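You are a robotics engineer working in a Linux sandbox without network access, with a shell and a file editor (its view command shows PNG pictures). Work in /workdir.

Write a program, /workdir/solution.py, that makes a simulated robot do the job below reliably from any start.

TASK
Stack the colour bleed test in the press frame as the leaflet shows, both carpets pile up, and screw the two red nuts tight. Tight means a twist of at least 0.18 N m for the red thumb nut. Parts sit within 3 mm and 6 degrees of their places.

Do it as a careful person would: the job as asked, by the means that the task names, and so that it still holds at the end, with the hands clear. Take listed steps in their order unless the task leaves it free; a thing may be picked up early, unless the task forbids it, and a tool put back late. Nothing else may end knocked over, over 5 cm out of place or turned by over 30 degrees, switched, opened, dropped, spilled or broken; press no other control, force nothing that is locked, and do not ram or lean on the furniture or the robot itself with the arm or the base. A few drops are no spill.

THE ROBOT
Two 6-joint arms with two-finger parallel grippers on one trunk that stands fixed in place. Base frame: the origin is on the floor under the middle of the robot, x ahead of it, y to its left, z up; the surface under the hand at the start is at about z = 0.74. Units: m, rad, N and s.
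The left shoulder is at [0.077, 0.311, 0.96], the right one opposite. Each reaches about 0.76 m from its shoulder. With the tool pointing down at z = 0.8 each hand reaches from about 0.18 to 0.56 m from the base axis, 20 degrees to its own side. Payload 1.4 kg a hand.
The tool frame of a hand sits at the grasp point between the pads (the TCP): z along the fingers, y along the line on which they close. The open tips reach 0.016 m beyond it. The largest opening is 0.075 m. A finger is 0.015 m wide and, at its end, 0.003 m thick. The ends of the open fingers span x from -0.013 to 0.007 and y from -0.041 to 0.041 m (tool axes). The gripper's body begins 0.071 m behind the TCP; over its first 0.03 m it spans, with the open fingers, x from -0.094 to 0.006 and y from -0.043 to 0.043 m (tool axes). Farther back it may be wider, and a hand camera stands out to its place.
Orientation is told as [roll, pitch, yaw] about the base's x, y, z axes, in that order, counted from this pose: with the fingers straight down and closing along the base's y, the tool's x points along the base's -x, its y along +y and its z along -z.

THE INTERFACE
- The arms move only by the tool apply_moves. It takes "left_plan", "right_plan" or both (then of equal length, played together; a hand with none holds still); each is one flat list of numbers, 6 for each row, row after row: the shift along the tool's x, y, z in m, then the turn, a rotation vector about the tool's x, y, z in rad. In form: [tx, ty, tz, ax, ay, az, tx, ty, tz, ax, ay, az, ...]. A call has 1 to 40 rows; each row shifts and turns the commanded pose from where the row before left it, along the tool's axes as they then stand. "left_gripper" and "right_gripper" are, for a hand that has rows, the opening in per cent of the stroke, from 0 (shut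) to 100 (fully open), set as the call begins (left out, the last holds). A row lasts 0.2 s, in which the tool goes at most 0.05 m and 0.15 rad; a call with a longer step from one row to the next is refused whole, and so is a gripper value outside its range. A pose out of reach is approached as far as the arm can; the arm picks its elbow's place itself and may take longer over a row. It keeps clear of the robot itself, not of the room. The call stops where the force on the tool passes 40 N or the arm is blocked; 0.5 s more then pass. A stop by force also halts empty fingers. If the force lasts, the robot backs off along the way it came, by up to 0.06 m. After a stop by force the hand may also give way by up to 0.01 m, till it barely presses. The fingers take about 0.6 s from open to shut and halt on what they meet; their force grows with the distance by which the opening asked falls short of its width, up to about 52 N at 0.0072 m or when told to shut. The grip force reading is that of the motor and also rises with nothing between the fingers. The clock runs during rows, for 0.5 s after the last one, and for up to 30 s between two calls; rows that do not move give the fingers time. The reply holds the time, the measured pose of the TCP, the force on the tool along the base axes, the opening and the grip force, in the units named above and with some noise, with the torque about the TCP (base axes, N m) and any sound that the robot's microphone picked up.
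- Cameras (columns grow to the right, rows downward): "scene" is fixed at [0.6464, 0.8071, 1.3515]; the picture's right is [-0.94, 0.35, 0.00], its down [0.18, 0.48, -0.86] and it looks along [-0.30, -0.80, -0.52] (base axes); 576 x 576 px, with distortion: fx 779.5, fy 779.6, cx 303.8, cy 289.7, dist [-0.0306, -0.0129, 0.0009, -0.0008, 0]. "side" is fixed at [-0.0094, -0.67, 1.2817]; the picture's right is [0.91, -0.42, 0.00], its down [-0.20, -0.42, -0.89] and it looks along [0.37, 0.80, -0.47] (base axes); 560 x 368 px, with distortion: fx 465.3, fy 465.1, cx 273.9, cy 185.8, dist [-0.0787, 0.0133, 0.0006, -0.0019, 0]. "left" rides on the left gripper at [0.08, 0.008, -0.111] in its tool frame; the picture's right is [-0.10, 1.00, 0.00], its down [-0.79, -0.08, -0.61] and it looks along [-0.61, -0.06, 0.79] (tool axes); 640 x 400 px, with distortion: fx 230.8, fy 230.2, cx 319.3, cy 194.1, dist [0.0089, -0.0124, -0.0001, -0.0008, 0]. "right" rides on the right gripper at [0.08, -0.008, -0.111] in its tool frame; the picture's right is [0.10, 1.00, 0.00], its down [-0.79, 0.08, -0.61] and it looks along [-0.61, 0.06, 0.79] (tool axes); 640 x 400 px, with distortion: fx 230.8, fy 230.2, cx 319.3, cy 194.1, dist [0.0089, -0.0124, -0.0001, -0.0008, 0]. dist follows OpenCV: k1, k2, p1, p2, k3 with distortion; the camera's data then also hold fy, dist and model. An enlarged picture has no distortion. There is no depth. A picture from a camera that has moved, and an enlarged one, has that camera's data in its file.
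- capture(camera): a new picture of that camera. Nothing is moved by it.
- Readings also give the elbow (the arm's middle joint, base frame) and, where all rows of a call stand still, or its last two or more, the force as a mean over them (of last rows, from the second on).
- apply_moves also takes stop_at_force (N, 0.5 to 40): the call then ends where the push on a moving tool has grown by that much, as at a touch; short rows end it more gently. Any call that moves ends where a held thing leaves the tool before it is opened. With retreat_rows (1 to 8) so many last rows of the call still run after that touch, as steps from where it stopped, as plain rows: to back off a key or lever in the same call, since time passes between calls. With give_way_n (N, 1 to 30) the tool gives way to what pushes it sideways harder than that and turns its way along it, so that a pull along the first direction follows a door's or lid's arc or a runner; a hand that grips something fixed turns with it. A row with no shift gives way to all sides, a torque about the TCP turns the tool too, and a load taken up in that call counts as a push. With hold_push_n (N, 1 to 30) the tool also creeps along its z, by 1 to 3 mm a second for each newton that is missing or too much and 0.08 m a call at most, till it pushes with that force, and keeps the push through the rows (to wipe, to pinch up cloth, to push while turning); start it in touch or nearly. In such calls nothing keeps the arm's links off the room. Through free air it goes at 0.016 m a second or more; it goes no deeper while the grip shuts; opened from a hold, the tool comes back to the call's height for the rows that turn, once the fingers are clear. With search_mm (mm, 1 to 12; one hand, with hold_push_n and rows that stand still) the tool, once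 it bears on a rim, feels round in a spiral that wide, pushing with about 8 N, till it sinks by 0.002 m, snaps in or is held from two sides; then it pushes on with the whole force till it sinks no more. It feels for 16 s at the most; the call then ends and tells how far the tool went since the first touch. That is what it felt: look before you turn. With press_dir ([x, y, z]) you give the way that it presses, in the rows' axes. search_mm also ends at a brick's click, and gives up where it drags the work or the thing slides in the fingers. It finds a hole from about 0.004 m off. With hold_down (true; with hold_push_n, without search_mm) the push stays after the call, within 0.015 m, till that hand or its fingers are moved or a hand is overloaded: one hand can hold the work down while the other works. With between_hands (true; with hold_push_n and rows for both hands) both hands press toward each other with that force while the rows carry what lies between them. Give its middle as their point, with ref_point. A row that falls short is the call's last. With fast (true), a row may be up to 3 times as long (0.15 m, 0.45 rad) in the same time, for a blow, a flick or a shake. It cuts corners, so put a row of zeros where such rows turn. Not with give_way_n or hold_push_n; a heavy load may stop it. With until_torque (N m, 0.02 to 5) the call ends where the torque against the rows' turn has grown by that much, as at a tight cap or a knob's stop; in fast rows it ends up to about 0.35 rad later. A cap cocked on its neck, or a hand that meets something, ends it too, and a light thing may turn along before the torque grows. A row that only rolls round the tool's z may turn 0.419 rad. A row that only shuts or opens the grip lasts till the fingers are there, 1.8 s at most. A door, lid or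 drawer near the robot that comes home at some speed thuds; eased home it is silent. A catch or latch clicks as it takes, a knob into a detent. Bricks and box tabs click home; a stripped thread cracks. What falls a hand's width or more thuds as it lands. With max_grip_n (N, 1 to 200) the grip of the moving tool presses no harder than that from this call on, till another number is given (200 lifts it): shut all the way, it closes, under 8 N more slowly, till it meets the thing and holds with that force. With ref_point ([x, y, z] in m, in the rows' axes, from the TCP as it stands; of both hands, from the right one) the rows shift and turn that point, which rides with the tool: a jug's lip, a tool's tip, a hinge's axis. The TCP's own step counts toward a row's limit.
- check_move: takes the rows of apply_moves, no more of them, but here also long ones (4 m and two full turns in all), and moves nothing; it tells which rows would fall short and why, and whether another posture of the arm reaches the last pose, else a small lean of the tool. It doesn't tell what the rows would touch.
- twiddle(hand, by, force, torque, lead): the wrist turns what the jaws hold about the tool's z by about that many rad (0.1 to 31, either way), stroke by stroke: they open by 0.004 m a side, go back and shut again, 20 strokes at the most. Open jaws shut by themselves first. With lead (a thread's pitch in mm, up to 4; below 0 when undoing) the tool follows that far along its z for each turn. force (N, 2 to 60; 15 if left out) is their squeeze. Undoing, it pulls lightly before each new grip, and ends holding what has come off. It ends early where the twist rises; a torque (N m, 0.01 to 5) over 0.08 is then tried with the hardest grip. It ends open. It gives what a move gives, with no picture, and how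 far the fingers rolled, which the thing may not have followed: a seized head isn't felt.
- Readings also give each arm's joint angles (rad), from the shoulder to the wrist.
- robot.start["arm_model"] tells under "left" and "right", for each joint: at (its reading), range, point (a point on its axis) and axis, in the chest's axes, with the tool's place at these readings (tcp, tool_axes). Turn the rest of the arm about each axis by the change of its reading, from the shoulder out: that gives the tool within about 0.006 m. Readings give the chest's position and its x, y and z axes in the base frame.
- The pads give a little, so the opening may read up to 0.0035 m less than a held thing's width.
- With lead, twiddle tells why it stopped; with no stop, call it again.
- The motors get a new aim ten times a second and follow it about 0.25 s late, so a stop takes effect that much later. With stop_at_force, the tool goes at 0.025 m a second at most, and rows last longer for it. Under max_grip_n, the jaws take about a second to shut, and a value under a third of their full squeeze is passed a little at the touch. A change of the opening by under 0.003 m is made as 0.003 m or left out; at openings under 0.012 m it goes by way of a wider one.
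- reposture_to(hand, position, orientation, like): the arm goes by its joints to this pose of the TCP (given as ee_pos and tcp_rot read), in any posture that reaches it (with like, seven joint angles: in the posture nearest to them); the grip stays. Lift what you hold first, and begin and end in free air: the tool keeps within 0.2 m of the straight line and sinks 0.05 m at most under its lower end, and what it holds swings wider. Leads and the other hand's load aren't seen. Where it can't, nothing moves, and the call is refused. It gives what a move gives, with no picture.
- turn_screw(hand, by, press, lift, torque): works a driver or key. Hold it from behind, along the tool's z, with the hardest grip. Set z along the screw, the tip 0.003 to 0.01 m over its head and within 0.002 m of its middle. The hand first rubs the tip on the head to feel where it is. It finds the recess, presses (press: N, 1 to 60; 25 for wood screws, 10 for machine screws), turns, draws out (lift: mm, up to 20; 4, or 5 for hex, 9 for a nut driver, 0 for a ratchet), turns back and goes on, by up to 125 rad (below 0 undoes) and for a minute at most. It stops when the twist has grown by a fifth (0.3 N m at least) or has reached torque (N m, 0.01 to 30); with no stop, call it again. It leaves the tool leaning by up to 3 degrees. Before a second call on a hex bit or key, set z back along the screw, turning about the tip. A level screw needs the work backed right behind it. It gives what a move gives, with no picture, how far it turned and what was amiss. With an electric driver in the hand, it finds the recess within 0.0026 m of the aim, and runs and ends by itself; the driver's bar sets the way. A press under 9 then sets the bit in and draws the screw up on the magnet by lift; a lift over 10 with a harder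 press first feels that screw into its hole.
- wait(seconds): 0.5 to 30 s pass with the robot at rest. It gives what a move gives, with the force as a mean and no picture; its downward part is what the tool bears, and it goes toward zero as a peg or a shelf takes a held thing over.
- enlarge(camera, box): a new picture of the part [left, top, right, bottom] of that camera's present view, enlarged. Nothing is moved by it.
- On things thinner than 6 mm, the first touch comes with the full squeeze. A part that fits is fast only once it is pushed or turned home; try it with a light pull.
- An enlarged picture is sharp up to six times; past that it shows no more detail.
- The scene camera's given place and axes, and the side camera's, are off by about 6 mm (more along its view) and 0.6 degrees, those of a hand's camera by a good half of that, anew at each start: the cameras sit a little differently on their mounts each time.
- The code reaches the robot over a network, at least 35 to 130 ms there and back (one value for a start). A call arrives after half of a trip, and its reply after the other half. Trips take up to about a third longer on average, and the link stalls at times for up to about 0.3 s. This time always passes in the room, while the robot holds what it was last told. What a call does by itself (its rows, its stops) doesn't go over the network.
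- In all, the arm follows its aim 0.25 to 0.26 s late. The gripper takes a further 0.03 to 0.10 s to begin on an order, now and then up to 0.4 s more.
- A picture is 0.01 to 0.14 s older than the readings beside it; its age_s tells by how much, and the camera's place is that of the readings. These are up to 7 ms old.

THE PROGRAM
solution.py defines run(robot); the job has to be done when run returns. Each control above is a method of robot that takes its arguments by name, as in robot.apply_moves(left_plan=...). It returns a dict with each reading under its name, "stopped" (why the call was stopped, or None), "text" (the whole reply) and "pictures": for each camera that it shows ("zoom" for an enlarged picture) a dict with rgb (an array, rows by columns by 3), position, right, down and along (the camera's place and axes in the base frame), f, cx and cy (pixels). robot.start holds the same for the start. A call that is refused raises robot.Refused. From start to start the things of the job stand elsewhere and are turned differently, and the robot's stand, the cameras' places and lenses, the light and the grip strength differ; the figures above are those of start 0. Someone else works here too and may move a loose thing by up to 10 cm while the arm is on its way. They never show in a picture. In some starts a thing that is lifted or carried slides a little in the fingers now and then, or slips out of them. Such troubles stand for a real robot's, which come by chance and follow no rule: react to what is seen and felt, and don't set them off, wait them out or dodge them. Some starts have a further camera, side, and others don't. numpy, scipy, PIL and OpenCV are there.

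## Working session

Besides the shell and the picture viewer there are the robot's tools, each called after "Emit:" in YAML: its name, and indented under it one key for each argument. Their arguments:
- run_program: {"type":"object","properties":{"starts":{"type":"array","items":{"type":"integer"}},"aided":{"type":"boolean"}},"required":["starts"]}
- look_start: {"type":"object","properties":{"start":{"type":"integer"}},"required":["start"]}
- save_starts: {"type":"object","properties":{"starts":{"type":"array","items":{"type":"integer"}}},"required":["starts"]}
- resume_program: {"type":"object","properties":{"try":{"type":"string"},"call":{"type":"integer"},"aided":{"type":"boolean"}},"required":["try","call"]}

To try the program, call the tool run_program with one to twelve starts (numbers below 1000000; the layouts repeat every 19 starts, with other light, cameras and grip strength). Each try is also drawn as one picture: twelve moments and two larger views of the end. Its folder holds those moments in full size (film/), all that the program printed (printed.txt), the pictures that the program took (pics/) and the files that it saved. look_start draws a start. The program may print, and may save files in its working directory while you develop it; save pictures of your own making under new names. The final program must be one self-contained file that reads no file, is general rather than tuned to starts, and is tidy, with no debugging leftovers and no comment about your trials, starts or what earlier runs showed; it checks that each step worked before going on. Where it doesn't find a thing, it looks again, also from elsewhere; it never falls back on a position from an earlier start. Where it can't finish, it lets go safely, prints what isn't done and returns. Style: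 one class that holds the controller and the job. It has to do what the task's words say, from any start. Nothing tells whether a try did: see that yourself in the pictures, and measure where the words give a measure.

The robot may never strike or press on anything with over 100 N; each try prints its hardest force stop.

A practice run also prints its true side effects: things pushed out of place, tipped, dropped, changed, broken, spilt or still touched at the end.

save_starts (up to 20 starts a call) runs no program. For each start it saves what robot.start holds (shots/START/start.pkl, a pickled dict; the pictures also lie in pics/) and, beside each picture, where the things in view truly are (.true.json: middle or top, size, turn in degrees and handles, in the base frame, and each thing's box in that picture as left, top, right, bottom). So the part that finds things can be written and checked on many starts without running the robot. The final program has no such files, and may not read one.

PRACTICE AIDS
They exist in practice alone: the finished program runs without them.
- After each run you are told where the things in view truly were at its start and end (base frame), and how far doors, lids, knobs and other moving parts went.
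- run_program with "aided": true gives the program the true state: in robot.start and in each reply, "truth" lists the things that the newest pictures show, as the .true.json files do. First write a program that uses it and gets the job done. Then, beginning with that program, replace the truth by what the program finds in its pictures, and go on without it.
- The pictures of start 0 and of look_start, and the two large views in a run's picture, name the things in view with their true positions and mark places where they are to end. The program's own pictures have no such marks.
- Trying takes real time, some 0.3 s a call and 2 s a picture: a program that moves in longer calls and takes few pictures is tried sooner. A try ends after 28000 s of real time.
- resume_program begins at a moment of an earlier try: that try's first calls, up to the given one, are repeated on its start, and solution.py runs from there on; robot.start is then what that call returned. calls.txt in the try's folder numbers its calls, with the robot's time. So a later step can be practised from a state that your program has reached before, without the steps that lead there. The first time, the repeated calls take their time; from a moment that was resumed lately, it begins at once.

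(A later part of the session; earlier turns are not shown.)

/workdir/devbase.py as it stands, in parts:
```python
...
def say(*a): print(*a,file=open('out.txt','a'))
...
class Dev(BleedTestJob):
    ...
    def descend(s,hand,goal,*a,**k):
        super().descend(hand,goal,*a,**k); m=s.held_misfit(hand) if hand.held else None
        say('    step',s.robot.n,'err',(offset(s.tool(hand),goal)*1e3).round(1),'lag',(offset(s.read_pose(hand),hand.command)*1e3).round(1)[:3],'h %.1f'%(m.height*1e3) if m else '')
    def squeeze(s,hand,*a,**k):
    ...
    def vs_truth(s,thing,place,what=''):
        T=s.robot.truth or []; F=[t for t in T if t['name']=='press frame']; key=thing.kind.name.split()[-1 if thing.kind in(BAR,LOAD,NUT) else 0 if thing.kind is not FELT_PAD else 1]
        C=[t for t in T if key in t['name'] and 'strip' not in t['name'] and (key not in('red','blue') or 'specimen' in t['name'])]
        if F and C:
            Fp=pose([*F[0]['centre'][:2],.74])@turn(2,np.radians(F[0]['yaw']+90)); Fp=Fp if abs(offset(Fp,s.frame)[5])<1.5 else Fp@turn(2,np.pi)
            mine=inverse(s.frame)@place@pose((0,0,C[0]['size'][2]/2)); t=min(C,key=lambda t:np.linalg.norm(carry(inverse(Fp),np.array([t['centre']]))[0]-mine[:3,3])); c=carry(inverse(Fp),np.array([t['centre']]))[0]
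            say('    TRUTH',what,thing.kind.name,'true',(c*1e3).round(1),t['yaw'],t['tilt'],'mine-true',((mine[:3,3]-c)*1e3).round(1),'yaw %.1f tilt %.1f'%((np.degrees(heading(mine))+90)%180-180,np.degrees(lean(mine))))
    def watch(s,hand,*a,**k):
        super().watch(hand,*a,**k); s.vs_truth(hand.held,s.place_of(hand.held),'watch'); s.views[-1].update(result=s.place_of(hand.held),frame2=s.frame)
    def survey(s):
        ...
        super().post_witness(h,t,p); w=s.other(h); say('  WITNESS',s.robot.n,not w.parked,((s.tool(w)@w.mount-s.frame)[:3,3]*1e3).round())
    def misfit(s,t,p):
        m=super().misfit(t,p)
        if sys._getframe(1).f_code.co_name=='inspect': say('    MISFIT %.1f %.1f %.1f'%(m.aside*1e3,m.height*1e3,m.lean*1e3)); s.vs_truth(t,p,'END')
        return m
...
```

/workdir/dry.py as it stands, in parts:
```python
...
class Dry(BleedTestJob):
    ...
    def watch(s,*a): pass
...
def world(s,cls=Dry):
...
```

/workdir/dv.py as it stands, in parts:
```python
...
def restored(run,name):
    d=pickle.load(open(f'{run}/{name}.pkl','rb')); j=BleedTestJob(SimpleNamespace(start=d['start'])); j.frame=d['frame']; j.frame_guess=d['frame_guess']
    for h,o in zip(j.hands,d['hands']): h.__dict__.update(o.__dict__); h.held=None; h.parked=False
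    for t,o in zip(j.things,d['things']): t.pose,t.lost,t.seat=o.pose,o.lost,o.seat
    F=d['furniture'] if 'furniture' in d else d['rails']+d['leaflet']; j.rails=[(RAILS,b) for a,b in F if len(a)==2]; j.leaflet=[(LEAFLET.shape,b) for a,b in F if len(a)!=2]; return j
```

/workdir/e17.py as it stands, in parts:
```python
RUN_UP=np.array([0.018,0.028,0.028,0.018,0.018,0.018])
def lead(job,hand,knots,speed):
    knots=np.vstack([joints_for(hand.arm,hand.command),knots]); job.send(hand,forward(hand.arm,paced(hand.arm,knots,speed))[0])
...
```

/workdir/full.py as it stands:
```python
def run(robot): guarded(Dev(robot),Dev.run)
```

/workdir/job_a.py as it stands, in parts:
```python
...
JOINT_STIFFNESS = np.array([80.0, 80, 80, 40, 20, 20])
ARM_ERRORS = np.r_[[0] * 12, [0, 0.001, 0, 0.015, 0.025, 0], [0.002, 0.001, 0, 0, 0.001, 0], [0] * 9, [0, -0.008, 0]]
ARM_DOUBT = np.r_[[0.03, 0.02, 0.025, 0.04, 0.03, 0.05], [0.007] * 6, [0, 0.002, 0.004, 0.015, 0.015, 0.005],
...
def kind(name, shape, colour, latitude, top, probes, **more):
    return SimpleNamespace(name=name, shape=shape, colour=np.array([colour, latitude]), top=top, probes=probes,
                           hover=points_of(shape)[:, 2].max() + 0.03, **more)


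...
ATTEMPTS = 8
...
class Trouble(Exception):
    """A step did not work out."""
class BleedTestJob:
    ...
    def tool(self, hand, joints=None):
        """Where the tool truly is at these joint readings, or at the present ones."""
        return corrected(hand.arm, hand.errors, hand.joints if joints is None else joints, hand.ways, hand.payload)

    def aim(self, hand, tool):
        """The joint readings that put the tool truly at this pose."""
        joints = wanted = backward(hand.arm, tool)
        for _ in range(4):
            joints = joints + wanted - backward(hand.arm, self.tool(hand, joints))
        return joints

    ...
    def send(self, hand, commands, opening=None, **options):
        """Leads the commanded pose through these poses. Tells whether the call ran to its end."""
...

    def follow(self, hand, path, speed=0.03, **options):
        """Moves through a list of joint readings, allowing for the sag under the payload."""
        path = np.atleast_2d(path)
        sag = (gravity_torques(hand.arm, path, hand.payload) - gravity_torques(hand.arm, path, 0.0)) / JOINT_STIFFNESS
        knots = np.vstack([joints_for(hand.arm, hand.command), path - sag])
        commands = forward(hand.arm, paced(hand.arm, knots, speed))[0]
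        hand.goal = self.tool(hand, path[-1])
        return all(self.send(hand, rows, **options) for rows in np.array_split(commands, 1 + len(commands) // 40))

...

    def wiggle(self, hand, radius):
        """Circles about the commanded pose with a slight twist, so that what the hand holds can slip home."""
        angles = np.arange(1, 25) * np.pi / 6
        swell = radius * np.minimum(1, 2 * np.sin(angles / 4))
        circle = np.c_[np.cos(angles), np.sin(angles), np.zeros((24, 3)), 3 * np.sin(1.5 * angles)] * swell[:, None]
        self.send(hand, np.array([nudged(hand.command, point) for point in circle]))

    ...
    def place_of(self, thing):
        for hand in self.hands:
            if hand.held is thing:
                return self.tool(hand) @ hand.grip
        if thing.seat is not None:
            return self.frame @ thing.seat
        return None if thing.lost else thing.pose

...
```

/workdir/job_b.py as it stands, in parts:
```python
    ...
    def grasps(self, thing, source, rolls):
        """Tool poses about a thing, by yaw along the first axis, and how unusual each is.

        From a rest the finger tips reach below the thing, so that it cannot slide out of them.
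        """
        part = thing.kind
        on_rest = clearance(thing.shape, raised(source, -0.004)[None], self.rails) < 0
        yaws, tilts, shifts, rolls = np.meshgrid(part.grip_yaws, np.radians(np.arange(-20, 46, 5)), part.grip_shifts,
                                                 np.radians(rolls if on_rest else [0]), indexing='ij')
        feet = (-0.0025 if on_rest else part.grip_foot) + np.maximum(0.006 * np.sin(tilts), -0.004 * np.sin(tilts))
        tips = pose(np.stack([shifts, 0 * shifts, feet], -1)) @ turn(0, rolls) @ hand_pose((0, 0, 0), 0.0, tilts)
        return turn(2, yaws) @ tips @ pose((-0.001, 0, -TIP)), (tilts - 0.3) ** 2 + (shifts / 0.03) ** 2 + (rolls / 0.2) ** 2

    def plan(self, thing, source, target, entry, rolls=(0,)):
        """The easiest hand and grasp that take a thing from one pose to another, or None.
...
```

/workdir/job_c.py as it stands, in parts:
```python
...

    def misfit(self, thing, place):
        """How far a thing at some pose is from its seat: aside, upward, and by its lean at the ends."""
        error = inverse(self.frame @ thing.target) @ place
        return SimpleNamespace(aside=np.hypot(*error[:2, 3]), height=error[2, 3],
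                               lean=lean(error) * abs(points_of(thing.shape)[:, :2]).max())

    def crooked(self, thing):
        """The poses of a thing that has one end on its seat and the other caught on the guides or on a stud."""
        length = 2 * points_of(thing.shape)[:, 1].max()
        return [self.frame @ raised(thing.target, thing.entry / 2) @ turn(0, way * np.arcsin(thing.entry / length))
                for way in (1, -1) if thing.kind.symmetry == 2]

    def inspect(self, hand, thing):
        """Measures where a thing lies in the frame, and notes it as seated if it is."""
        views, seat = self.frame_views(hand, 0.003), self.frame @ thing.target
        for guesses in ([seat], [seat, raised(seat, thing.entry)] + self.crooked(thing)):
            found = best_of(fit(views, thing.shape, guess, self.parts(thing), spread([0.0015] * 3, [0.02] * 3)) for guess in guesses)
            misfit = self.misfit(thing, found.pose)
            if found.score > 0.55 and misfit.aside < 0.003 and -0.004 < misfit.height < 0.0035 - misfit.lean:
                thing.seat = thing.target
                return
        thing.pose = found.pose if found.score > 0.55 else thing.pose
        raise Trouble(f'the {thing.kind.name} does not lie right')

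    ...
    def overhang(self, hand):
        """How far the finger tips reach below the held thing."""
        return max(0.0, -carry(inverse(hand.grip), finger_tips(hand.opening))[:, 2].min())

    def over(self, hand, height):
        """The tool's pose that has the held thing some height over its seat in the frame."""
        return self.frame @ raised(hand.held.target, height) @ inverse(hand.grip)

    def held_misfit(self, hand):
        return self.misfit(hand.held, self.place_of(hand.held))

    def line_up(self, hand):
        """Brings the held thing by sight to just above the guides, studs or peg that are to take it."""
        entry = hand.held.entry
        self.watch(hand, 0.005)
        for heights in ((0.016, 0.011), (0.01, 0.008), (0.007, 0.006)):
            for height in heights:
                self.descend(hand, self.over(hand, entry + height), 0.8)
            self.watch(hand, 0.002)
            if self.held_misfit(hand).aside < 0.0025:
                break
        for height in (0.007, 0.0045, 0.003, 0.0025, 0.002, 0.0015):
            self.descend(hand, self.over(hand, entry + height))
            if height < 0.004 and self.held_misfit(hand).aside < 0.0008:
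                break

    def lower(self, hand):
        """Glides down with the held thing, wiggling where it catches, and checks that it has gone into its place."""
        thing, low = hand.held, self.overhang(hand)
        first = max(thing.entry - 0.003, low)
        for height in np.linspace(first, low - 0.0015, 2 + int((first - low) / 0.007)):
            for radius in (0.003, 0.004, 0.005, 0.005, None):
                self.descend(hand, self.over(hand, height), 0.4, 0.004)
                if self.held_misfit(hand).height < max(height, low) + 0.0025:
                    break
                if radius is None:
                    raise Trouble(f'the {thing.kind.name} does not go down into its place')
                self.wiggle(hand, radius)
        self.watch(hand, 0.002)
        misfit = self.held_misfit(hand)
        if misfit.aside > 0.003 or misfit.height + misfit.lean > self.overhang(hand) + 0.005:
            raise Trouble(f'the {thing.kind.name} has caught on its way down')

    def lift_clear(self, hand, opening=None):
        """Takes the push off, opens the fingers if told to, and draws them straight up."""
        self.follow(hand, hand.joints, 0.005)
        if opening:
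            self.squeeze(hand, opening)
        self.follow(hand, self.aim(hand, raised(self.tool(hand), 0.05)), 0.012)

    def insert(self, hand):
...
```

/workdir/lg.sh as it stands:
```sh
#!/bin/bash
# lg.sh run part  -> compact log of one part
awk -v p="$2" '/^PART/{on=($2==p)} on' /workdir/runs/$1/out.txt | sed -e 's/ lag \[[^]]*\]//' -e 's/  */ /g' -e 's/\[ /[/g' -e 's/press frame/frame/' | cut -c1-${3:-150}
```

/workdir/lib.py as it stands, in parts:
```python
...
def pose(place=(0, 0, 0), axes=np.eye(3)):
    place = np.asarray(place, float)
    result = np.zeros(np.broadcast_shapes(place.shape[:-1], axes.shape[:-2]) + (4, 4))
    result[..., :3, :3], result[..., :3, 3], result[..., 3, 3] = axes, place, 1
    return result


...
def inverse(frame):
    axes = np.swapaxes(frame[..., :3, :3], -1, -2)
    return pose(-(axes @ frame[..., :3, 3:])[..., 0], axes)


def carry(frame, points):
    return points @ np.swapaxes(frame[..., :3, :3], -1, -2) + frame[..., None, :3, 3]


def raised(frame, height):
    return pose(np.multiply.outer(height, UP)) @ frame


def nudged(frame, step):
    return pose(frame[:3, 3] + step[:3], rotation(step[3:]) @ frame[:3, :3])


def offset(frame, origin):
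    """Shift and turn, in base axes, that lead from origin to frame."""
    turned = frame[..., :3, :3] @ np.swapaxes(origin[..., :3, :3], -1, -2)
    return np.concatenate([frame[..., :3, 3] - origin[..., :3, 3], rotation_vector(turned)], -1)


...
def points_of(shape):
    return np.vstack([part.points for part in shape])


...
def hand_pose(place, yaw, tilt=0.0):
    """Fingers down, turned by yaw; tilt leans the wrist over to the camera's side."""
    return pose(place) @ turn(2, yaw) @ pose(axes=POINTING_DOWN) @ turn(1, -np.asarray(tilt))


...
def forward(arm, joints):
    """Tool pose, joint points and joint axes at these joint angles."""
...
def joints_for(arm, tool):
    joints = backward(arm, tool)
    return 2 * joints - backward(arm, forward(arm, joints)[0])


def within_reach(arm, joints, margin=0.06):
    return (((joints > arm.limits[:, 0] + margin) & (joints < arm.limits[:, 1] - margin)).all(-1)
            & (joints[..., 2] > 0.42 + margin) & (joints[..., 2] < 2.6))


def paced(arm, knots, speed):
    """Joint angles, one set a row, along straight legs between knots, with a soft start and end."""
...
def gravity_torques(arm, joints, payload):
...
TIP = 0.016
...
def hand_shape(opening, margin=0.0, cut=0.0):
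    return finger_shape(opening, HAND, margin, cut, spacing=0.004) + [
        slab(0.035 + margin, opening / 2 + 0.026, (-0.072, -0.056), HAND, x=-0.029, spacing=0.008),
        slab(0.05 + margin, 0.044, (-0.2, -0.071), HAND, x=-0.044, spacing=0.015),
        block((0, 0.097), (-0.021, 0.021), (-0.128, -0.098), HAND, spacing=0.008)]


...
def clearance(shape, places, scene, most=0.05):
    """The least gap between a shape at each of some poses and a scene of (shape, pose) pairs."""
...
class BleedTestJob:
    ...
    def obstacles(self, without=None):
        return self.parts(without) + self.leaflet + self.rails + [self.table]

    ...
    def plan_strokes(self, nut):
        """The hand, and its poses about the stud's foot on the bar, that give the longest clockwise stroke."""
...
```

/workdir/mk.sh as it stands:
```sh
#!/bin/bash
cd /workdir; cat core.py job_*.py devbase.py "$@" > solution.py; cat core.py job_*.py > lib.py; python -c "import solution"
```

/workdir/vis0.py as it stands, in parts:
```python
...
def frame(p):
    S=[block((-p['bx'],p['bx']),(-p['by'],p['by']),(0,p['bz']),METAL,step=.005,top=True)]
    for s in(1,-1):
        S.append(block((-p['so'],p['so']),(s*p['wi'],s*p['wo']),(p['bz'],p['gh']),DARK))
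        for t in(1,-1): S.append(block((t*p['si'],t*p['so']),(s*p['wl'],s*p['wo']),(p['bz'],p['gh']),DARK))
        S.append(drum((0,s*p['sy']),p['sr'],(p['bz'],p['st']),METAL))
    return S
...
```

```bash
cd /workdir && python - <<'EOF'
import re
a=open('job_a.py').read()
old=a[a.index("    def follow(self, hand, path"):a.index("    def wiggle(")]
new='''    def lead(self, hand, knots, speed, **options):
        """Leads the commanded pose through a list of joint angles."""
        knots = np.vstack([joints_for(hand.arm, hand.command), knots])
        commands = forward(hand.arm, paced(hand.arm, knots, speed))[0]
        return all(self.send(hand, rows, **options) for rows in np.array_split(commands, 1 + len(commands) // 40))

    def follow(self, hand, path, speed=0.03, **options):
        """Moves through a list of joint readings, allowing for the sag under the payload."""
        path = np.atleast_2d(path)
        sag = (gravity_torques(hand.arm, path, hand.payload) - gravity_torques(hand.arm, path, 0.0)) / JOINT_STIFFNESS
        hand.goal = self.tool(hand, path[-1])
        return self.lead(hand, path - sag, speed, **options)

    def command_for(self, hand, tool):
        """The joint angles to command for a near pose, if the arm goes on lagging as it does now."""
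        return joints_for(hand.arm, hand.command) + self.aim(hand, tool) - hand.joints

    def descend(self, hand, goal, gain=0.7, speed=0.01):
        """Moves straight to a near goal, making up for a share of the lag behind the last goal.

        It never turns back upward, for the joints' friction would swallow the next steps down.
        """
        change = offset(goal, hand.goal) + gain * offset(hand.goal, self.tool(hand))
        change[2] = min(change[2], 0)
        hand.goal = goal
        self.lead(hand, self.command_for(hand, nudged(self.tool(hand), change)), speed)

'''
a=a.replace(old,new).replace("ARM_ERRORS = np.r_","RUN_UP = np.array([0.018, 0.028, 0.028, 0.018, 0.018, 0.018])\nARM_ERRORS = np.r_")
open('job_a.py','w').write(a)
c=open('job_c.py').read()
old=c[c.index("    def line_up("):c.index("    def lift_clear(")]
new='''    def line_up(self, hand):
        """Feeds the held thing by sight into the guides, or onto the studs or the peg, and lifts it again if it catches.

        Before each look the joints take a run-up the way they turn going down, so that friction and backlash stay the same.
        """
        thing = hand.held
        self.watch(hand, 0.005)
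        command = self.command_for(hand, self.over(hand, thing.entry + 0.008))
        lift = self.aim(hand, self.over(hand, thing.entry + 0.014)) - self.aim(hand, self.over(hand, thing.entry + 0.002))
        for attempt in range(ATTEMPTS):
            self.lead(hand, [command + lift, command + lift + np.sign(lift) * RUN_UP, command], 0.005)
            self.watch(hand, 0.002)
            misfit, hand.goal = self.held_misfit(hand), self.tool(hand)
            command += (0.7 if attempt else 1) * (self.command_for(hand, self.over(hand, thing.entry + 0.003)) - command)
            if misfit.aside < 0.0009 + 0.0002 * attempt:
                depth = max(thing.entry - 0.006, self.overhang(hand) - 0.0015)
                self.descend(hand, raised(hand.goal, depth - misfit.height), 0, 0.003)
                if self.held_misfit(hand).height < max(thing.entry - 0.0025, self.overhang(hand) + 0.0025):
                    return
        raise Trouble(f'the {thing.kind.name} does not go into its place')

    def lower(self, hand):
        """Glides down with the held thing, wiggling where it jams, and checks that it has gone into its place."""
        thing, low = hand.held, self.overhang(hand)
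        first = max(self.held_misfit(hand).height, low)
        for height in np.linspace(first, low - 0.0015, 2 + int((first - low) / 0.007))[1:]:
            for radius in (0.003, 0.004, 0.005, None):
                self.descend(hand, self.over(hand, height), 0.4, 0.004)
                if self.held_misfit(hand).height < max(height, low) + 0.003:
                    break
                if radius is None:
                    raise Trouble(f'the {thing.kind.name} does not go down into its place')
                self.wiggle(hand, radius)
        self.watch(hand, 0.002)
        misfit = self.held_misfit(hand)
        if misfit.aside > 0.004 or misfit.height + misfit.lean > max(self.overhang(hand) + 0.005, thing.entry / 2):
            raise Trouble(f'the {thing.kind.name} has caught on its way down')

'''
c=c.replace(old,new)
old=c[c.index("    def misfit("):c.index("    def crooked(")]
new='''    def misfit(self, thing, place):
        """How far a thing at some pose is from its seat: aside and by its lean, both at the ends, and upward."""
        error, length = inverse(self.frame @ thing.target) @ place, points_of(thing.shape)[:, 1].max()
        ends = np.outer([1, -1], [0, length, 0])
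        return SimpleNamespace(aside=np.linalg.norm((carry(error, ends) - ends)[:, :2], axis=1).max(),
                               lean=lean(error) * length, height=error[2, 3])

'''
c=c.replace(old,new).replace("misfit.aside < 0.003 and -0.004","misfit.aside < 0.0035 and -0.004")
open('job_c.py','w').write(c)
d=open('devbase.py').read()
d=d.replace("super().watch(hand,*a,**k); s.vs_truth(hand.held,s.place_of(hand.held),'watch');","super().watch(hand,*a,**k); t=hand.held; say('    SEEN',sys._getframe(1).f_code.co_name,(offset(inverse(s.frame@raised(t.target,t.entry))@s.place_of(t),np.eye(4))*[1e3,1e3,1e3,50,50,50]).round(1),'aside %.1f'%(s.held_misfit(hand).aside*1e3)); s.vs_truth(hand.held,s.place_of(hand.held),'watch');")
d=d.replace("say('    step',s.robot.n,","say('    step',sys._getframe(1).f_code.co_name,s.robot.n,")
open('devbase.py','w').write(d)
EOF
./mk.sh full.py; cat dry.py; sed -n 40,60p dv.py; grep SURVEY runs/025_start12/out.txt; ./lg.sh 025_start12 8 | head -60
```

```text
from dv import *
import truth
K=dict(red=RED_CARPET,blue=BLUE_CARPET,felt=FELT_PAD,amber=AMBER_PLATE,bar=BAR,load=LOAD,nut=NUT)
class Mock:
    class Refused(Exception): pass
    def __init__(s,st): s.start=st; s.r={k:v for k,v in st.items() if k!='pictures'}; s.r.update(stopped=None,text=''); s.rows=0; s.calls=0; s.width=0; s.job=None; s.worst=[]
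    def wait(s,seconds): return dict(s.r)
    def apply_moves(s,**k):
        s.calls+=1
        for h in s.job.hands:
            n=h.name
            if n+'_plan' in k:
                P=rpose(s.r,n); rows=np.reshape(k[n+'_plan'],(-1,6)); s.rows+=len(rows); assert len(rows)<=40
                assert np.linalg.norm(rows[:,:3],axis=1).max()<=.05 and np.linalg.norm(rows[:,3:],axis=1).max()<=.15,rows
                Ps=[]
                for r in rows: P=P@pose(r[:3],rotation(r[3:])); Ps.append(P)
                J=joints_for(h.arm,np.array(Ps))
                if not within_reach(h.arm,J,0.0).all(): print('   REACH',n,s.job.tag,sys._getframe(3).f_code.co_name,J[~within_reach(h.arm,J,0.)][0],end='')
                s.r[n+'_ee_pos']=P[:3,3]; s.r[n+'_tcp_rot']=Rotation.from_matrix(P[:3,:3]@POINTING_DOWN).as_euler('xyz')
                if n+'_gripper' in k: s.r[n+'_gripper_width']=max(k[n+'_gripper']*.00075,s.width if k[n+'_gripper']==0 else 0)
        return dict(s.r)
class Dry(BleedTestJob):
    tag=''
    def locate(s,*a): pass
    def watch(s,*a): pass
    def frame_views(s,*a): pass
    def inspect(s,h,t): t.seat=t.target
    def pick(s,t,p):
        s.robot.width=t.kind.width; g=t.pose@p.grasp; s.out.append('%s:%s %.1f y%d t%d'%(t.kind.name[-4:],p.hand.name[0],p.cost,np.degrees(np.arctan2(-g[1,0],-g[0,0])),np.degrees(np.arcsin(-g[2,0])))); super().pick(t,p); p.hand.payload=0
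    def route(s,h,goal):
        t=time.time(); k=super().route(h,goal); J=paced(h.arm,np.vstack([h.joints,k]),.01); scene=s.obstacles(h.held)+s.arm_of(s.other(h)); T=s.tool(h,J)
        g=s.room(h,J,hand_shape(h.opening),scene)
        if h.held: g=np.minimum(g,clearance(h.held.shape,T@h.grip,scene+[s.trunk]))
        away=np.linalg.norm(T[:,None,:2,3]-T[[0,-1],:2,3],axis=2).min(1)
        m=g[away>.03].min() if (away>.03).any() else .05
        if m<.01 or time.time()-t>3: s.out.append('[gap %.0f %.1fs %s]'%(m*1e3,time.time()-t,sys._getframe(3).f_code.co_name))
        return k
    def post_witness(s,h,t,p):
        super().post_witness(h,t,p); w=s.other(h); e=(s.tool(w)@w.mount-p)[:3,3]; o=(s.tool(h)@h.mount-p)[:3,3]
        s.out[-1]+=' W-' if w.parked else ' W%d/%d'%(np.degrees(np.arccos(e@o/np.linalg.norm(e)/np.linalg.norm(o))),np.linalg.norm(e)*100)
def world(s,cls=Dry):
    st=pickle.load(open(f'shots/{s}/start.pkl','rb')); r=Mock(st); j=cls(r); r.job=j; j.out=[]
    c=[c for n,c in truth.truth(s) if n=='press frame'][0]; j.frame=pose([c[0],c[1],TABLE]); T=true_things(s,j.frame)
    j.leaflet=[(LEAFLET.shape,p) for n,p in T if n=='leaflet']
    for t in j.things:
        for i,(n,p) in enumerate(T):
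            if K.get(n) is t.kind: t.pose=p; t.lost=False; T.pop(i); break
        if t.pose is not None and t.kind.feet[0]: j.rails.append((RAILS,raised(t.pose,-REST_TOP)))
    left,right=j.things[-2:]
    if not right.lost and left.pose[1,3]<right.pose[1,3]: left.pose,right.pose=right.pose,left.pose
    return j
if __name__=='__main__':
  for s in map(int,sys.argv[1:]):
    j=world(s); t0=time.time()
    for i,t in enumerate(j.things):
        j.tag=i
        if t.pose is None: j.out.append('?'); t.seat=t.target; continue
        try: j.insert(j.fetch(t))
        except Trouble as e: j.out.append('TROUBLE '+str(e)); t.seat=t.target; [setattr(h,'held',None) for h in j.hands]
    for n in j.things[-2:]:
        p=j.plan_strokes(n); j.out.append('S%s%d'%(p.hand.name[0],len(p.grasps)))
    print(s,' | '.join(j.out),'cpu',round(time.time()-t0),'rows',j.robot.rows,flush=True)
    for t,o in zip(j.things,d['things']): t.pose,t.lost,t.seat=o.pose,o.lost,o.seat
    F=d['furniture'] if 'furniture' in d else d['rails']+d['leaflet']; j.rails=[(RAILS,b) for a,b in F if len(a)==2]; j.leaflet=[(LEAFLET.shape,b) for a,b in F if len(a)!=2]; return j
SURVEY 99 [ 0.3665 -0.0224  0.7426] [[0.214, 0.159], [0.337, 0.246], [0.436, -0.213], [0.361, -0.228], [0.274, 0.204], [0.181, -0.009], [0.28, -0.171], [0.283, -0.087], [0.181, -0.27]]
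PART 8 thumb nut 480 673.4
 REGROUP 480 Trouble('no hand can bring the thumb nut to its place')
 fit [486, 489] thumb nut 0.77 [72, 96] [-1.4 0.7 1.5 -0. -0. 0.1]
 fit [486, 489] thumb nut 0.81 [101, 97] [-1. 0.8 3.9 -12.8 -41. 0.6]
 fit [486, 489] thumb nut 0.81 [100, 96] [-1. -2. 4. -2.7 -37.6 0.6]
 fit [486, 489] thumb nut 0.81 [100, 96] [-1. -2. 4. -2.7 -37.6 0.6]
 REGROUP 489 Trouble('no hand can bring the thumb nut to its place')
 fit [494, 497] thumb nut 0.76 [72, 96] [-1.7 0.6 1.8 -0. -0. 0.1]
 fit [494, 497] thumb nut 0.86 [27, 0] [3.4 -4.2 -0.2 0. -0. 0.7]
 fit [494, 497] thumb nut 0.81 [101, 96] [-1.3 0.9 4.7 -5.7 -40.9 -1.9]
 fit [494, 497] thumb nut 0.87 [28, 0] [3.8 -2.9 -1.2 27.6 4.1 -0.5]
 fit [494, 497] thumb nut 0.81 [101, 96] [-0.4 0.2 4.8 -1.6 -37.4 -2. ]
 fit [494, 497] thumb nut 0.81 [103, 96] [-0.2 0. 1.3 0.7 -14.1 -1.3]
 PICK left cost 1.1 yaw -75 tilt 13 shift [-0.0008 0.0031 0.0213]
 fit [501] thumb nut 0.04 [90] [1.1 0.5 -0. -0. -0. -0. ]
 REGROUP 501 Trouble('the thumb nut is not where it was')
 squeeze 504 0.0615 0.0
 fit [510, 513] thumb nut 0.03 [102, 95] [0.6 1.4 -0.2 -12. 3. -0. ]
 fit [510, 513] thumb nut 0.03 [101, 96] [0.8 1.7 -0.3 -15.4 4.1 0.1]
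 fit [513, 516] thumb nut 0.04 [96, 96] [-0.3 2. -0.7 -15.2 -2.6 0. ]
 fit [513, 516] thumb nut 0.04 [95, 96] [-0.2 2.2 -0.1 -16.7 -1.4 0. ]
 fit [516, 519] thumb nut 0.03 [96, 96] [0.7 1.5 -0.1 -10.4 6.7 -0. ]
 fit [516, 519] thumb nut 0.03 [96, 96] [0.3 1.3 -0.7 -8.9 2.6 0. ]
 fit [519, 522] thumb nut 0.79 [0, 110] [-0.8 -1.2 -0.1 0. -0. -0.6]
 fit [519, 522] thumb nut 0.80 [0, 108] [-0.9 -1.6 -0.6 30.2 -18.9 -0.5]
 fit [519, 522] thumb nut 0.04 [96, 0] [2.1 -0.4 0.6 1.8 16.2 0. ]
 fit [519, 522] thumb nut 0.04 [95, 0] [2.2 -0.1 0.6 -1.1 17.5 0.2]
 TRUTH FOUND thumb nut true [-186. -248. 10.] 115.0 0 mine-true [-1.8 -4.9 -6.1] yaw -89.8 tilt 2.3
 REGROUP 522 Trouble('no hand can bring the thumb nut to its place')
 fit [528, 531] thumb nut 0.77 [72, 96] [-1.6 0.5 1.7 -0. -0. -1.8]
 fit [528, 531] thumb nut 0.86 [25, 0] [1.6 -4.6 -0.4 0. -0. -0.5]
 fit [528, 531] thumb nut 0.81 [102, 97] [-1.1 0.7 4.4 -2.7 -47.5 0.5]
 fit [528, 531] thumb nut 0.87 [25, 0] [2.5 -2.8 -1.9 20.4 -5.2 -0.4]
 fit [528, 531] thumb nut 0.81 [101, 96] [2.6 2.2 4.3 -13. -37.2 0.7]
 fit [528, 531] thumb nut 0.81 [99, 96] [2.5 2.4 4.9 -28.1 -14.5 -1.7]
 TRUTH FOUND thumb nut true [0. 72. 80.] 56.0 0 mine-true [51.1 106.9 -75.3] yaw -89.8 tilt 1.4
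 PICK left cost 1.2 yaw -105 tilt 13 shift [0.0008 0.0031 0.0213]
 fit [535] thumb nut 0.03 [90] [1.5 -0.2 0. -0. 0. 0.1]
 REGROUP 535 Trouble('the thumb nut is not where it was')
 squeeze 538 0.0616 0.1
 fit [543, 546] thumb nut 0.04 [102, 95] [0.2 -0.7 0.1 6. 0.9 -0. ]
 fit [543, 546] thumb nut 0.04 [101, 96] [0.6 -0.3 0.4 1.6 4.8 0. ]
 fit [546, 549] thumb nut 0.04 [96, 96] [-0.4 0.3 -0.9 -0.2 -3.2 -0. ]
 fit [546, 549] thumb nut 0.04 [96, 96] [-0.1 0.4 -0.2 -3.4 0.5 0. ]
 fit [549, 552] thumb nut 0.03 [96, 97] [-0.6 -0.5 -0.2 6.1 -3.9 0. ]
 fit [549, 552] thumb nut 0.03 [95, 96] [-0.2 -1. 0.3 9.8 0. 0. ]
 fit [552, 555] thumb nut 0.80 [0, 110] [-1.5 -0.6 -0.1 0. -0. -0.3]
 fit [552, 555] thumb nut 0.80 [0, 107] [-1.6 -1.1 -0.8 33.3 -22. -0.1]
 fit [552, 555] thumb nut 0.05 [96, 0] [-0.3 -1.8 0.2 13.9 -3.4 0. ]
 fit [552, 555] thumb nut 0.05 [96, 0] [0.1 -1.8 0.3 13.7 0.5 0. ]
 TRUTH FOUND thumb nut true [-186. -248. 10.] 115.0 0 mine-true [-2.2 -3.6 -5.6] yaw -89.8 tilt 0.3
 REGROUP 555 Trouble('no hand can bring the thumb nut to its place')
 fit [561, 564] thumb nut 0.76 [72, 96] [-1.5 0.6 1.6 -0. -0. 0.2]
 fit [561, 564] thumb nut 0.80 [100, 96] [-1.2 1.1 4.4 14.2 -43.2 0.6]
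 fit [561, 564] thumb nut 0.80 [99, 96] [3.4 1.6 4.4 11.1 -42. 0.3]
 fit [561, 564] thumb nut 0.80 [99, 96] [3.4 1.6 4.5 11. -42.2 0.3]
 TRUTH FOUND thumb nut true [-186. -248. 10.] 115.0 0 mine-true [0.7 -2.1 -1.1] yaw -89.8 tilt 2.8
 REGROUP 564 Trouble('no hand can bring the thumb nut to its place')
 fit [569, 572] thumb nut 0.79 [72, 96] [-1.5 -2.3 1.6 -0. -0. -0.1]
 fit [569, 572] thumb nut 0.86 [28, 0] [4.1 -3.7 -0.2 0. 0. 0.7]
```

```bash
cd /workdir && cat truth.py | head -30; cat > t35.py <<'EOF'
from dry import *
for s in range(19):
    j=world(s)
    print(s,'F',j.frame[:2,3].round(3),' '.join('%s(%.3f,%.3f)'%(t.kind.name[-4:],*t.pose[:2,3]) if t.pose is not None else '?' for t in j.things))
EOF
python t35.py; for r in runs/023_start* runs/025_start*; do s=${r##*start}; echo $s $(grep SURVEY $r/out.txt | cut -c1-50); done
```

```text
import pickle,json,numpy as np,glob
short={'red carpet specimen':'red','blue carpet specimen':'blue','white felt pad':'felt','amber divider plate':'amber','pressure bar':'bar','press load':'load','red thumb nut':'nut','press frame':'FRAME','specimen rest':'rest'}
def truth(s):
    T={}
    for f in glob.glob(f'/workdir/shots/{s}/pics/*.true.json'):
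        for t in json.load(open(f))['things']:
            T[(t['name'],tuple(t.get('centre',t.get('top',[0]))))]=t
    return T
if __name__=='__main__':
  for s in range(19):
    T=truth(s)
    print(s,' '.join(f"{short[n]}({c[0]:.2f},{c[1]:.2f}"+(f",{t['yaw']:.0f})" if short[n] not in('nut','load') else ')') for (n,c),t in sorted(T.items()) if n in short and short[n]!='rest'), 'z', [t['foot_top_z'] for (n,c),t in T.items() if n=='press frame'],set(t['tilt'] for (n,c),t in T.items() if n in short))
  print(set((n,tuple(t['size'])) for s in range(19) for (n,c),t in truth(s).items()))
0 F [0.385 0.025] rpet(0.310,0.208) felt(0.385,0.217) late(0.418,-0.179) rpet(0.343,-0.175) felt(0.459,0.227)  bar(0.217,0.152) load(0.219,-0.186)  nut(0.473,0.011)  nut(0.258,-0.101)
1 F [ 0.485 -0.025] rpet(0.426,0.209) felt(0.501,0.216) late(0.578,-0.184) rpet(0.503,-0.188) felt(0.576,0.223)  bar(0.310,0.036) load(0.557,-0.330)  nut(0.380,-0.185)  nut(0.333,-0.285)
2 F [ 0.485 -0.075] rpet(0.460,0.141) felt(0.534,0.134) late(0.556,-0.298) rpet(0.487,-0.326) felt(0.609,0.128)  bar(0.331,-0.094) load(0.587,-0.043)  nut(0.402,-0.225)  nut(0.364,-0.301)
3 F [ 0.435 -0.075] rpet(0.340,0.174) felt(0.413,0.159) late(0.489,-0.254) rpet(0.416,-0.269) felt(0.487,0.144)  bar(0.529,-0.067) load(0.247,-0.112)  nut(0.342,-0.028)  nut(0.354,-0.081)
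4 F [0.385 0.025] rpet(0.304,0.267) felt(0.373,0.239) late(0.443,-0.211) rpet(0.369,-0.227) felt(0.443,0.212)  bar(0.212,0.079) load(0.271,-0.159)  nut(0.467,-0.018)  nut(0.300,-0.051)
5 F [ 0.385 -0.025] rpet(0.236,0.162) felt(0.310,0.152) late(0.481,-0.234) rpet(0.406,-0.243) felt(0.384,0.141)  bar(0.236,-0.072) load(0.300,-0.294)  nut(0.482,0.014)  nut(0.319,-0.216)
6 F [0.385 0.075] rpet(0.256,0.266) felt(0.328,0.285) late(0.427,-0.094) rpet(0.358,-0.124) felt(0.401,0.304)  bar(0.226,0.044) load(0.491,0.022)  nut(0.498,0.108)  nut(0.257,-0.109)
7 F [0.485 0.025] rpet(0.413,0.223) felt(0.487,0.236) late(0.594,-0.172) rpet(0.532,-0.215) felt(0.561,0.249)  bar(0.315,0.053) load(0.314,-0.168)  nut(0.418,-0.111)  nut(0.400,-0.225)
8 F [0.485 0.025] rpet(0.401,0.226) felt(0.475,0.211) late(0.416,-0.197) rpet(0.348,-0.166) felt(0.548,0.195)  bar(0.313,0.096) load(0.583,0.082)  nut(0.608,-0.056)  nut(0.514,-0.110)
9 F [0.385 0.075] rpet(0.281,0.269) felt(0.348,0.303) late(0.436,-0.116) rpet(0.362,-0.127) felt(0.415,0.336)  bar(0.251,0.061) load(0.279,-0.106)  nut(0.495,-0.028)  nut(0.281,-0.184)
10 F [ 0.435 -0.025] rpet(0.413,0.142) felt(0.486,0.158) late(0.488,-0.194) rpet(0.413,-0.193) felt(0.559,0.173)  bar(0.250,0.097) load(0.276,-0.198)  nut(0.257,-0.030)  nut(0.310,-0.128)
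11 F [0.435 0.025] rpet(0.338,0.222) felt(0.401,0.263) late(0.506,-0.215) rpet(0.435,-0.192) felt(0.464,0.303)  bar(0.247,0.066) load(0.547,-0.040)  nut(0.326,-0.064)  nut(0.275,-0.215)
12 F [ 0.385 -0.025] rpet(0.233,0.156) felt(0.294,0.199) late(0.454,-0.215) rpet(0.380,-0.229) felt(0.356,0.242)  bar(0.202,-0.009) load(0.298,-0.171)  nut(0.301,-0.092)  nut(0.199,-0.273)
13 F [ 0.485 -0.025] rpet(0.387,0.182) felt(0.457,0.210) late(0.551,-0.251) rpet(0.477,-0.263) felt(0.526,0.239)  bar(0.288,0.107) load(0.298,-0.178)  nut(0.617,-0.097)  nut(0.408,-0.202)
14 F [ 0.435 -0.075] rpet(0.346,0.092) felt(0.408,0.135) late(0.475,-0.248) rpet(0.400,-0.248) felt(0.469,0.178)  bar(0.304,-0.067) load(0.239,-0.297)  nut(0.324,-0.257)  nut(0.387,-0.353)
15 F [ 0.535 -0.025] rpet(0.429,0.179) felt(0.504,0.179) late(0.491,-0.239) rpet(0.417,-0.231) felt(0.579,0.180)  bar(0.345,0.091) load(0.600,-0.320)  nut(0.430,-0.010)  nut(0.364,-0.051)
16 F [ 0.385 -0.075] rpet(0.277,0.106) felt(0.352,0.098) late(0.445,-0.270) rpet(0.370,-0.265) felt(0.426,0.089)  bar(0.204,-0.228) load(0.315,-0.359)  nut(0.296,-0.189)  nut(0.378,-0.364)
17 F [0.385 0.025] rpet(0.331,0.213) felt(0.398,0.247) late(0.463,-0.148) rpet(0.388,-0.157) felt(0.464,0.282)  bar(0.273,0.051) load(0.493,0.032)  nut(0.313,-0.122)  nut(0.435,-0.262)
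18 F [0.385 0.025] rpet(0.330,0.239) felt(0.401,0.264) late(0.456,-0.164) rpet(0.385,-0.187) felt(0.471,0.290)  bar(0.239,0.038) load(0.269,-0.096)  nut(0.465,-0.060)  nut(0.284,-0.161)
1 SURVEY 98 [ 0.473 -0.0205 0.7401] [[0.415, 0.216
11 SURVEY 99 [0.4307 0.0191 0.7397] [[0.34, 0.222], [
12 SURVEY 106 [ 0.3666 -0.022 0.7417] [[0.217, 0.15
15 SURVEY 88 [ 0.5331 -0.0316 0.7399] [[0.43, 0.174]
2 SURVEY 94 [ 0.487 -0.0736 0.7397] [[0.457, 0.141
3 SURVEY 101 [ 0.4304 -0.081 0.7399] [[0.34, 0.183
4 SURVEY 103 [0.378 0.0246 0.7401] [[0.295, 0.267],
5 SURVEY 101 [ 0.3873 -0.0042 0.7411] [[0.22, 0.165
6 SURVEY 99 [0.3834 0.0706 0.7397] [[0.256, 0.264],
7 SURVEY 99 [0.4752 0.0169 0.7401] [[0.406, 0.219],
8 SURVEY 95 [0.4908 0.0252 0.7395] [[0.406, 0.228],
9 SURVEY 100 [0.3852 0.0761 0.7398] [[0.28, 0.27], [
1 SURVEY 93 [ 0.4733 -0.021 0.7409] [[0.415, 0.216
11 SURVEY 92 [0.4307 0.0201 0.7401] [[0.337, 0.225],
12 SURVEY 99 [ 0.3665 -0.0224 0.7426] [[0.214, 0.159
4 SURVEY 98 [0.3778 0.0249 0.7407] [[0.295, 0.267],
```

```bash
cd /workdir && cat > t36.py <<'EOF'
from dv import *
j=restored('runs/025_start12','p7'); t=j.things[8]; print(t.pose[:3,3])
hand=j.hands[1]; print(hand.arm.limits, hand.errors[:6])
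for tilt in range(-40,1,5):
  for yaw in (-60,-45,-30,-15,0,15,30,45):
    T=raised(t.pose,.004+.004*np.sin(np.radians(-tilt)))[:3,3]; tool=hand_pose(T,np.radians(yaw),np.radians(tilt))@pose((-.001,0,-TIP))
    q=j.aim(hand,np.array([tool,raised(tool,.05)])); read,pts,_=forward(hand.arm,q)
    sh=hand_shape(.048,cut=.011)
    print(tilt,yaw,q[0].round(2),q[1,1:4].round(2),within_reach(hand.arm,q,.03),'trunk',((clearance(hand_shape(.048),read,[j.trunk],.07)-.016)*1e3).round(),'scene',(clearance(sh,j.tool(hand,q[:1]),j.obstacles(t))*1e3).round()) if yaw in(-45,-15,15) else 0
EOF
python t36.py
```

```text
[ 0.181 -0.27   0.74 ]
[[-2.5831  3.0194]
 [-1.5359  2.0595]
 [ 0.0349  3.0543]
 [-1.5359  1.5359]
 [ 0.0349  3.1067]
 [-2.0595  2.0595]] [ 0.0033  0.0141  0.0004  0.078  -0.0034 -0.0065]
-40 -45 [-0.33  0.75  2.28  0.7   1.29  0.37] [0.56 2.29 0.87] [ True  True] trunk [8. 5.] scene [8.]
-40 -15 [-0.04  0.81  2.14  0.82  1.43  0.18] [0.63 2.16 0.98] [ True  True] trunk [18. 17.] scene [7.]
-40 15 [ 0.25  0.82  2.1   0.86  1.58 -0.  ] [0.65 2.11 1.01] [ True  True] trunk [17. 19.] scene [8.]
-35 -45 [-0.31  0.67  2.35  0.62  1.31  0.41] [0.47 2.35 0.82] [ True  True] trunk [7. 5.] scene [11.]
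-35 -15 [-0.03  0.72  2.22  0.74  1.44  0.2 ] [0.54 2.23 0.91] [ True  True] trunk [ 8. 18.] scene [11.]
-35 15 [ 0.25  0.74  2.18  0.78  1.58 -0.  ] [0.56 2.18 0.94] [ True  True] trunk [ 8. 21.] scene [11.]
-30 -45 [-0.29  0.58  2.43  0.55  1.34  0.45] [0.37 2.41 0.76] [ True  True] trunk [2. 6.] scene [13.]
-30 -15 [-0.02  0.63  2.3   0.66  1.45  0.22] [0.45 2.29 0.85] [ True  True] trunk [ 5. 20.] scene [13.]
-30 15 [ 0.25  0.65  2.26  0.69  1.58 -0.  ] [0.47 2.25 0.88] [ True  True] trunk [ 5. 21.] scene [13.]
-25 -45 [-0.26  0.49  2.5   0.48  1.36  0.49] [0.28 2.47 0.71] [ True  True] trunk [-2.  7.] scene [14.]
-25 -15 [-0.01  0.55  2.38  0.58  1.47  0.24] [0.36 2.36 0.79] [ True  True] trunk [-1. 22.] scene [14.]
-25 15 [ 0.25  0.56  2.35  0.61  1.58 -0.  ] [0.38 2.33 0.81] [ True  True] trunk [-1. 21.] scene [14.]
-20 -45 [-0.23  0.4   2.57  0.41  1.39  0.54] [0.18 2.53 0.67] [ True  True] trunk [-5.  7.] scene [14.]
-20 -15 [0.01 0.46 2.46 0.5  1.48 0.26] [0.26 2.43 0.73] [ True  True] trunk [-6. 23.] scene [14.]
-20 15 [ 0.25  0.48  2.43  0.52  1.58 -0.  ] [0.29 2.4  0.75] [ True  True] trunk [-6. 20.] scene [14.]
-15 -45 [-0.19  0.31  2.64  0.34  1.43  0.59] [0.09 2.59 0.62] [False  True] trunk [-10.   6.] scene [14.]
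-15 -15 [0.03 0.37 2.54 0.42 1.5  0.29] [0.16 2.5  0.67] [ True  True] trunk [-10.  24.] scene [14.]
-15 15 [ 0.25  0.39  2.51  0.44  1.58 -0.  ] [0.19 2.47 0.68] [ True  True] trunk [-11.  20.] scene [14.]
-10 -45 [-0.14  0.23  2.71  0.28  1.47  0.65] [-0.01  2.64  0.59] [False False] trunk [-13.   2.] scene [15.]
-10 -15 [0.05 0.28 2.62 0.34 1.52 0.31] [0.07 2.57 0.62] [False  True] trunk [-14.  18.] scene [15.]
-10 15 [ 0.25  0.3   2.6   0.36  1.57 -0.01] [0.09 2.54 0.63] [ True  True] trunk [-14.  19.] scene [15.]
-5 -45 [-0.09  0.14  2.77  0.23  1.52  0.71] [-0.11  2.7   0.56] [False False] trunk [-17.  -4.] scene [15.]
-5 -15 [0.07 0.19 2.7  0.26 1.54 0.34] [-0.04  2.63  0.57] [False False] trunk [-18.  18.] scene [15.]
-5 15 [ 0.25  0.21  2.68  0.28  1.57 -0.01] [-0.02  2.61  0.57] [False False] trunk [-18.  19.] scene [15.]
0 -45 [-0.02  0.06  2.83  0.18  1.57  0.77] [-0.2   2.74  0.54] [False False] trunk [-23.  -7.] scene [15.]
0 -15 [0.11 0.11 2.78 0.19 1.57 0.38] [-0.14  2.7   0.52] [False False] trunk [-24.  15.] scene [15.]
0 15 [ 0.25  0.12  2.77  0.19  1.57 -0.01] [-0.13  2.68  0.52] [False False] trunk [-25.  15.] scene [15.]
```

```bash
cd /workdir && sed -i 's/np.radians(np.arange(-20, 46, 5)), part.grip_shifts/np.radians(np.arange(-40, 46, 5)), part.grip_shifts/' job_b.py && ./mk.sh full.py && cat > t37.py <<'EOF'
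from dry import *
for s in map(int,sys.argv[1:]):
  for dx,e4 in ((-.02,.08),(-.02,-.06),(.018,.08),(.018,-.06)):
    j=world(s); t0=time.time(); M=pose((dx,0,0)); j.frame=M@j.frame; j.leaflet=[(a,M@b) for a,b in j.leaflet]; j.rails=[(a,M@b) for a,b in j.rails]
    for h in j.hands: h.errors=h.errors.copy(); h.errors[3]=e4
    for t in j.things:
        if t.pose is not None: t.pose=M@t.pose
    out=[]
    for t in j.things:
        if t.pose is not None:
            p=j.plan(t,t.pose,j.frame@t.target,t.entry)
            if p is None: out.append(t.kind.name[-4:]+':NONE(%.2f,%.2f)'%tuple(t.pose[:2,3]))
            elif p.cost>2.5: g=t.pose@p.grasp; out.append('%s:%.1f t%d'%(t.kind.name[-4:],p.cost,np.degrees(np.arcsin(-g[2,0]))))
        t.seat=t.target
    for n in j.things[-2:]:
        try: p=j.plan_strokes(n); out.append('S%s%d'%(p.hand.name[0],len(p.grasps)))
        except Trouble: out.append('S NONE')
    print(s,dx,e4,' | '.join(out),round(time.time()-t0),flush=True)
EOF
(python t37.py 0 1 2 3 4 5 6 7 8 > /tmp/a.txt & python t37.py 9 10 11 12 13 14 15 16 17 18 > /tmp/b.txt; wait); cat /tmp/a.txt /tmp/b.txt
```

```text
Still running in the background as job /tmp/bash_jobs.1000/5aa97664b1ab (pid 6657).
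```

```bash
cat /tmp/a.txt /tmp/b.txt
```

```text
0 -0.02 0.08 Sr37 | Sl37 30
0 -0.02 -0.06 Sr37 | Sl37 28
0 0.018 0.08 Sl37 | Sl37 28
0 0.018 -0.06 Sl37 | Sl37 26
1 -0.02 0.08 Sl37 | Sr37 21
1 -0.02 -0.06 Sl37 | Sr37 21
1 0.018 0.08 late:NONE(0.60,-0.18) | Sl37 | Sr37 17
1 0.018 -0.06 late:NONE(0.60,-0.18) | Sl33 | Sr37 19
2 -0.02 0.08 felt:NONE(0.59,0.13) | Sr37 | Sr37 24
2 -0.02 -0.06 felt:NONE(0.59,0.13) | Sr37 | Sr37 22
2 0.018 0.08 felt:NONE(0.63,0.13) | Sl25 | Sr37 20
2 0.018 -0.06 felt:NONE(0.63,0.13) | Sl25 | Sr37 20
3 -0.02 0.08 Sr36 | Sr37 34
3 -0.02 -0.06 Sr36 | Sr37 33
3 0.018 0.08 Sr37 | Sr37 32
3 0.018 -0.06 Sr37 | Sr37 30
4 -0.02 0.08 Sr37 | Sl37 32
4 -0.02 -0.06 Sr37 | Sl37 32
4 0.018 0.08 Sl37 | Sl37 32
4 0.018 -0.06 Sl37 | Sl37 30
5 -0.02 0.08 rpet:3.8 t5 | Sr37 | Sl37 27
5 -0.02 -0.06 rpet:NONE(0.22,0.16) | Sr37 | Sl37 28
5 0.018 0.08 Sr37 | Sr37 22
5 0.018 -0.06 Sr37 | Sr37 27
6 -0.02 0.08 Sl37 | Sl36 27
6 -0.02 -0.06 Sl37 | Sl36 29
6 0.018 0.08 Sl37 | Sl36 28
6 0.018 -0.06 Sl37 | Sl37 28
7 -0.02 0.08 Sl37 | Sr37 23
7 -0.02 -0.06 Sl37 | Sr37 22
7 0.018 0.08 late:NONE(0.61,-0.17) | Sl37 | Sr37 19
7 0.018 -0.06 late:NONE(0.61,-0.17) | Sl37 | Sr33 19
8 -0.02 0.08 Sl37 | Sr37 23
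8 -0.02 -0.06 Sl37 | Sr37 22
8 0.018 0.08 Sl37 | Sr37 19
8 0.018 -0.06 Sl37 | Sr33 19
9 -0.02 0.08 Sl37 | Sl36 32
9 -0.02 -0.06 Sl37 | Sl36 30
9 0.018 0.08 Sl37 | Sl36 28
9 0.018 -0.06 Sl37 | Sl37 28
10 -0.02 0.08 Sr37 | Sr37 29
10 -0.02 -0.06 Sr37 | Sr37 27
10 0.018 0.08 Sl37 | Sr37 26
10 0.018 -0.06 Sl37 | Sr37 25
11 -0.02 0.08 Sl37 | Sl37 27
11 -0.02 -0.06 Sl37 | Sl37 25
11 0.018 0.08 Sl37 | Sr37 23
11 0.018 -0.06 Sl37 | Sr37 22
12 -0.02 0.08 rpet:3.6 t40 |  nut:2.6 t-35 | Sr37 | Sl37 32
12 -0.02 -0.06 rpet:NONE(0.21,0.16) |  nut:NONE(0.18,-0.27) | Sr37 | Sl37 28
12 0.018 0.08 Sr37 | Sr37 29
12 0.018 -0.06 Sr37 | Sr37 28
13 -0.02 0.08 Sl37 | Sr37 20
13 -0.02 -0.06 Sl37 | Sr37 20
13 0.018 0.08 Sl37 | Sr37 19
13 0.018 -0.06 Sl33 | Sr37 18
14 -0.02 0.08 Sr36 | Sr37 27
14 -0.02 -0.06 Sr36 | Sr37 25
14 0.018 0.08 Sr37 | Sr37 23
14 0.018 -0.06 Sr37 | Sr37 17
15 -0.02 0.08 Sl25 | Sr37 19
15 -0.02 -0.06 Sl24 | Sr37 21
15 0.018 0.08 felt:NONE(0.60,0.18) | Sl22 | Sr24 17
15 0.018 -0.06 felt:NONE(0.60,0.18) | Sl22 | Sr24 18
16 -0.02 0.08 Sr37 | Sr37 25
16 -0.02 -0.06  bar:3.6 t-10 | Sr37 | Sr37 26
16 0.018 0.08 Sr36 | Sr37 25
16 0.018 -0.06 Sr36 | Sr37 25
17 -0.02 0.08 Sr37 | Sl37 29
17 -0.02 -0.06 Sr37 | Sl37 29
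17 0.018 0.08 Sl37 | Sl37 28
17 0.018 -0.06 Sl37 | Sl37 27
18 -0.02 0.08 Sr37 | Sl37 32
18 -0.02 -0.06 Sr37 | Sl37 30
18 0.018 0.08 Sl37 | Sl37 29
18 0.018 -0.06 Sl37 | Sl37 24
```

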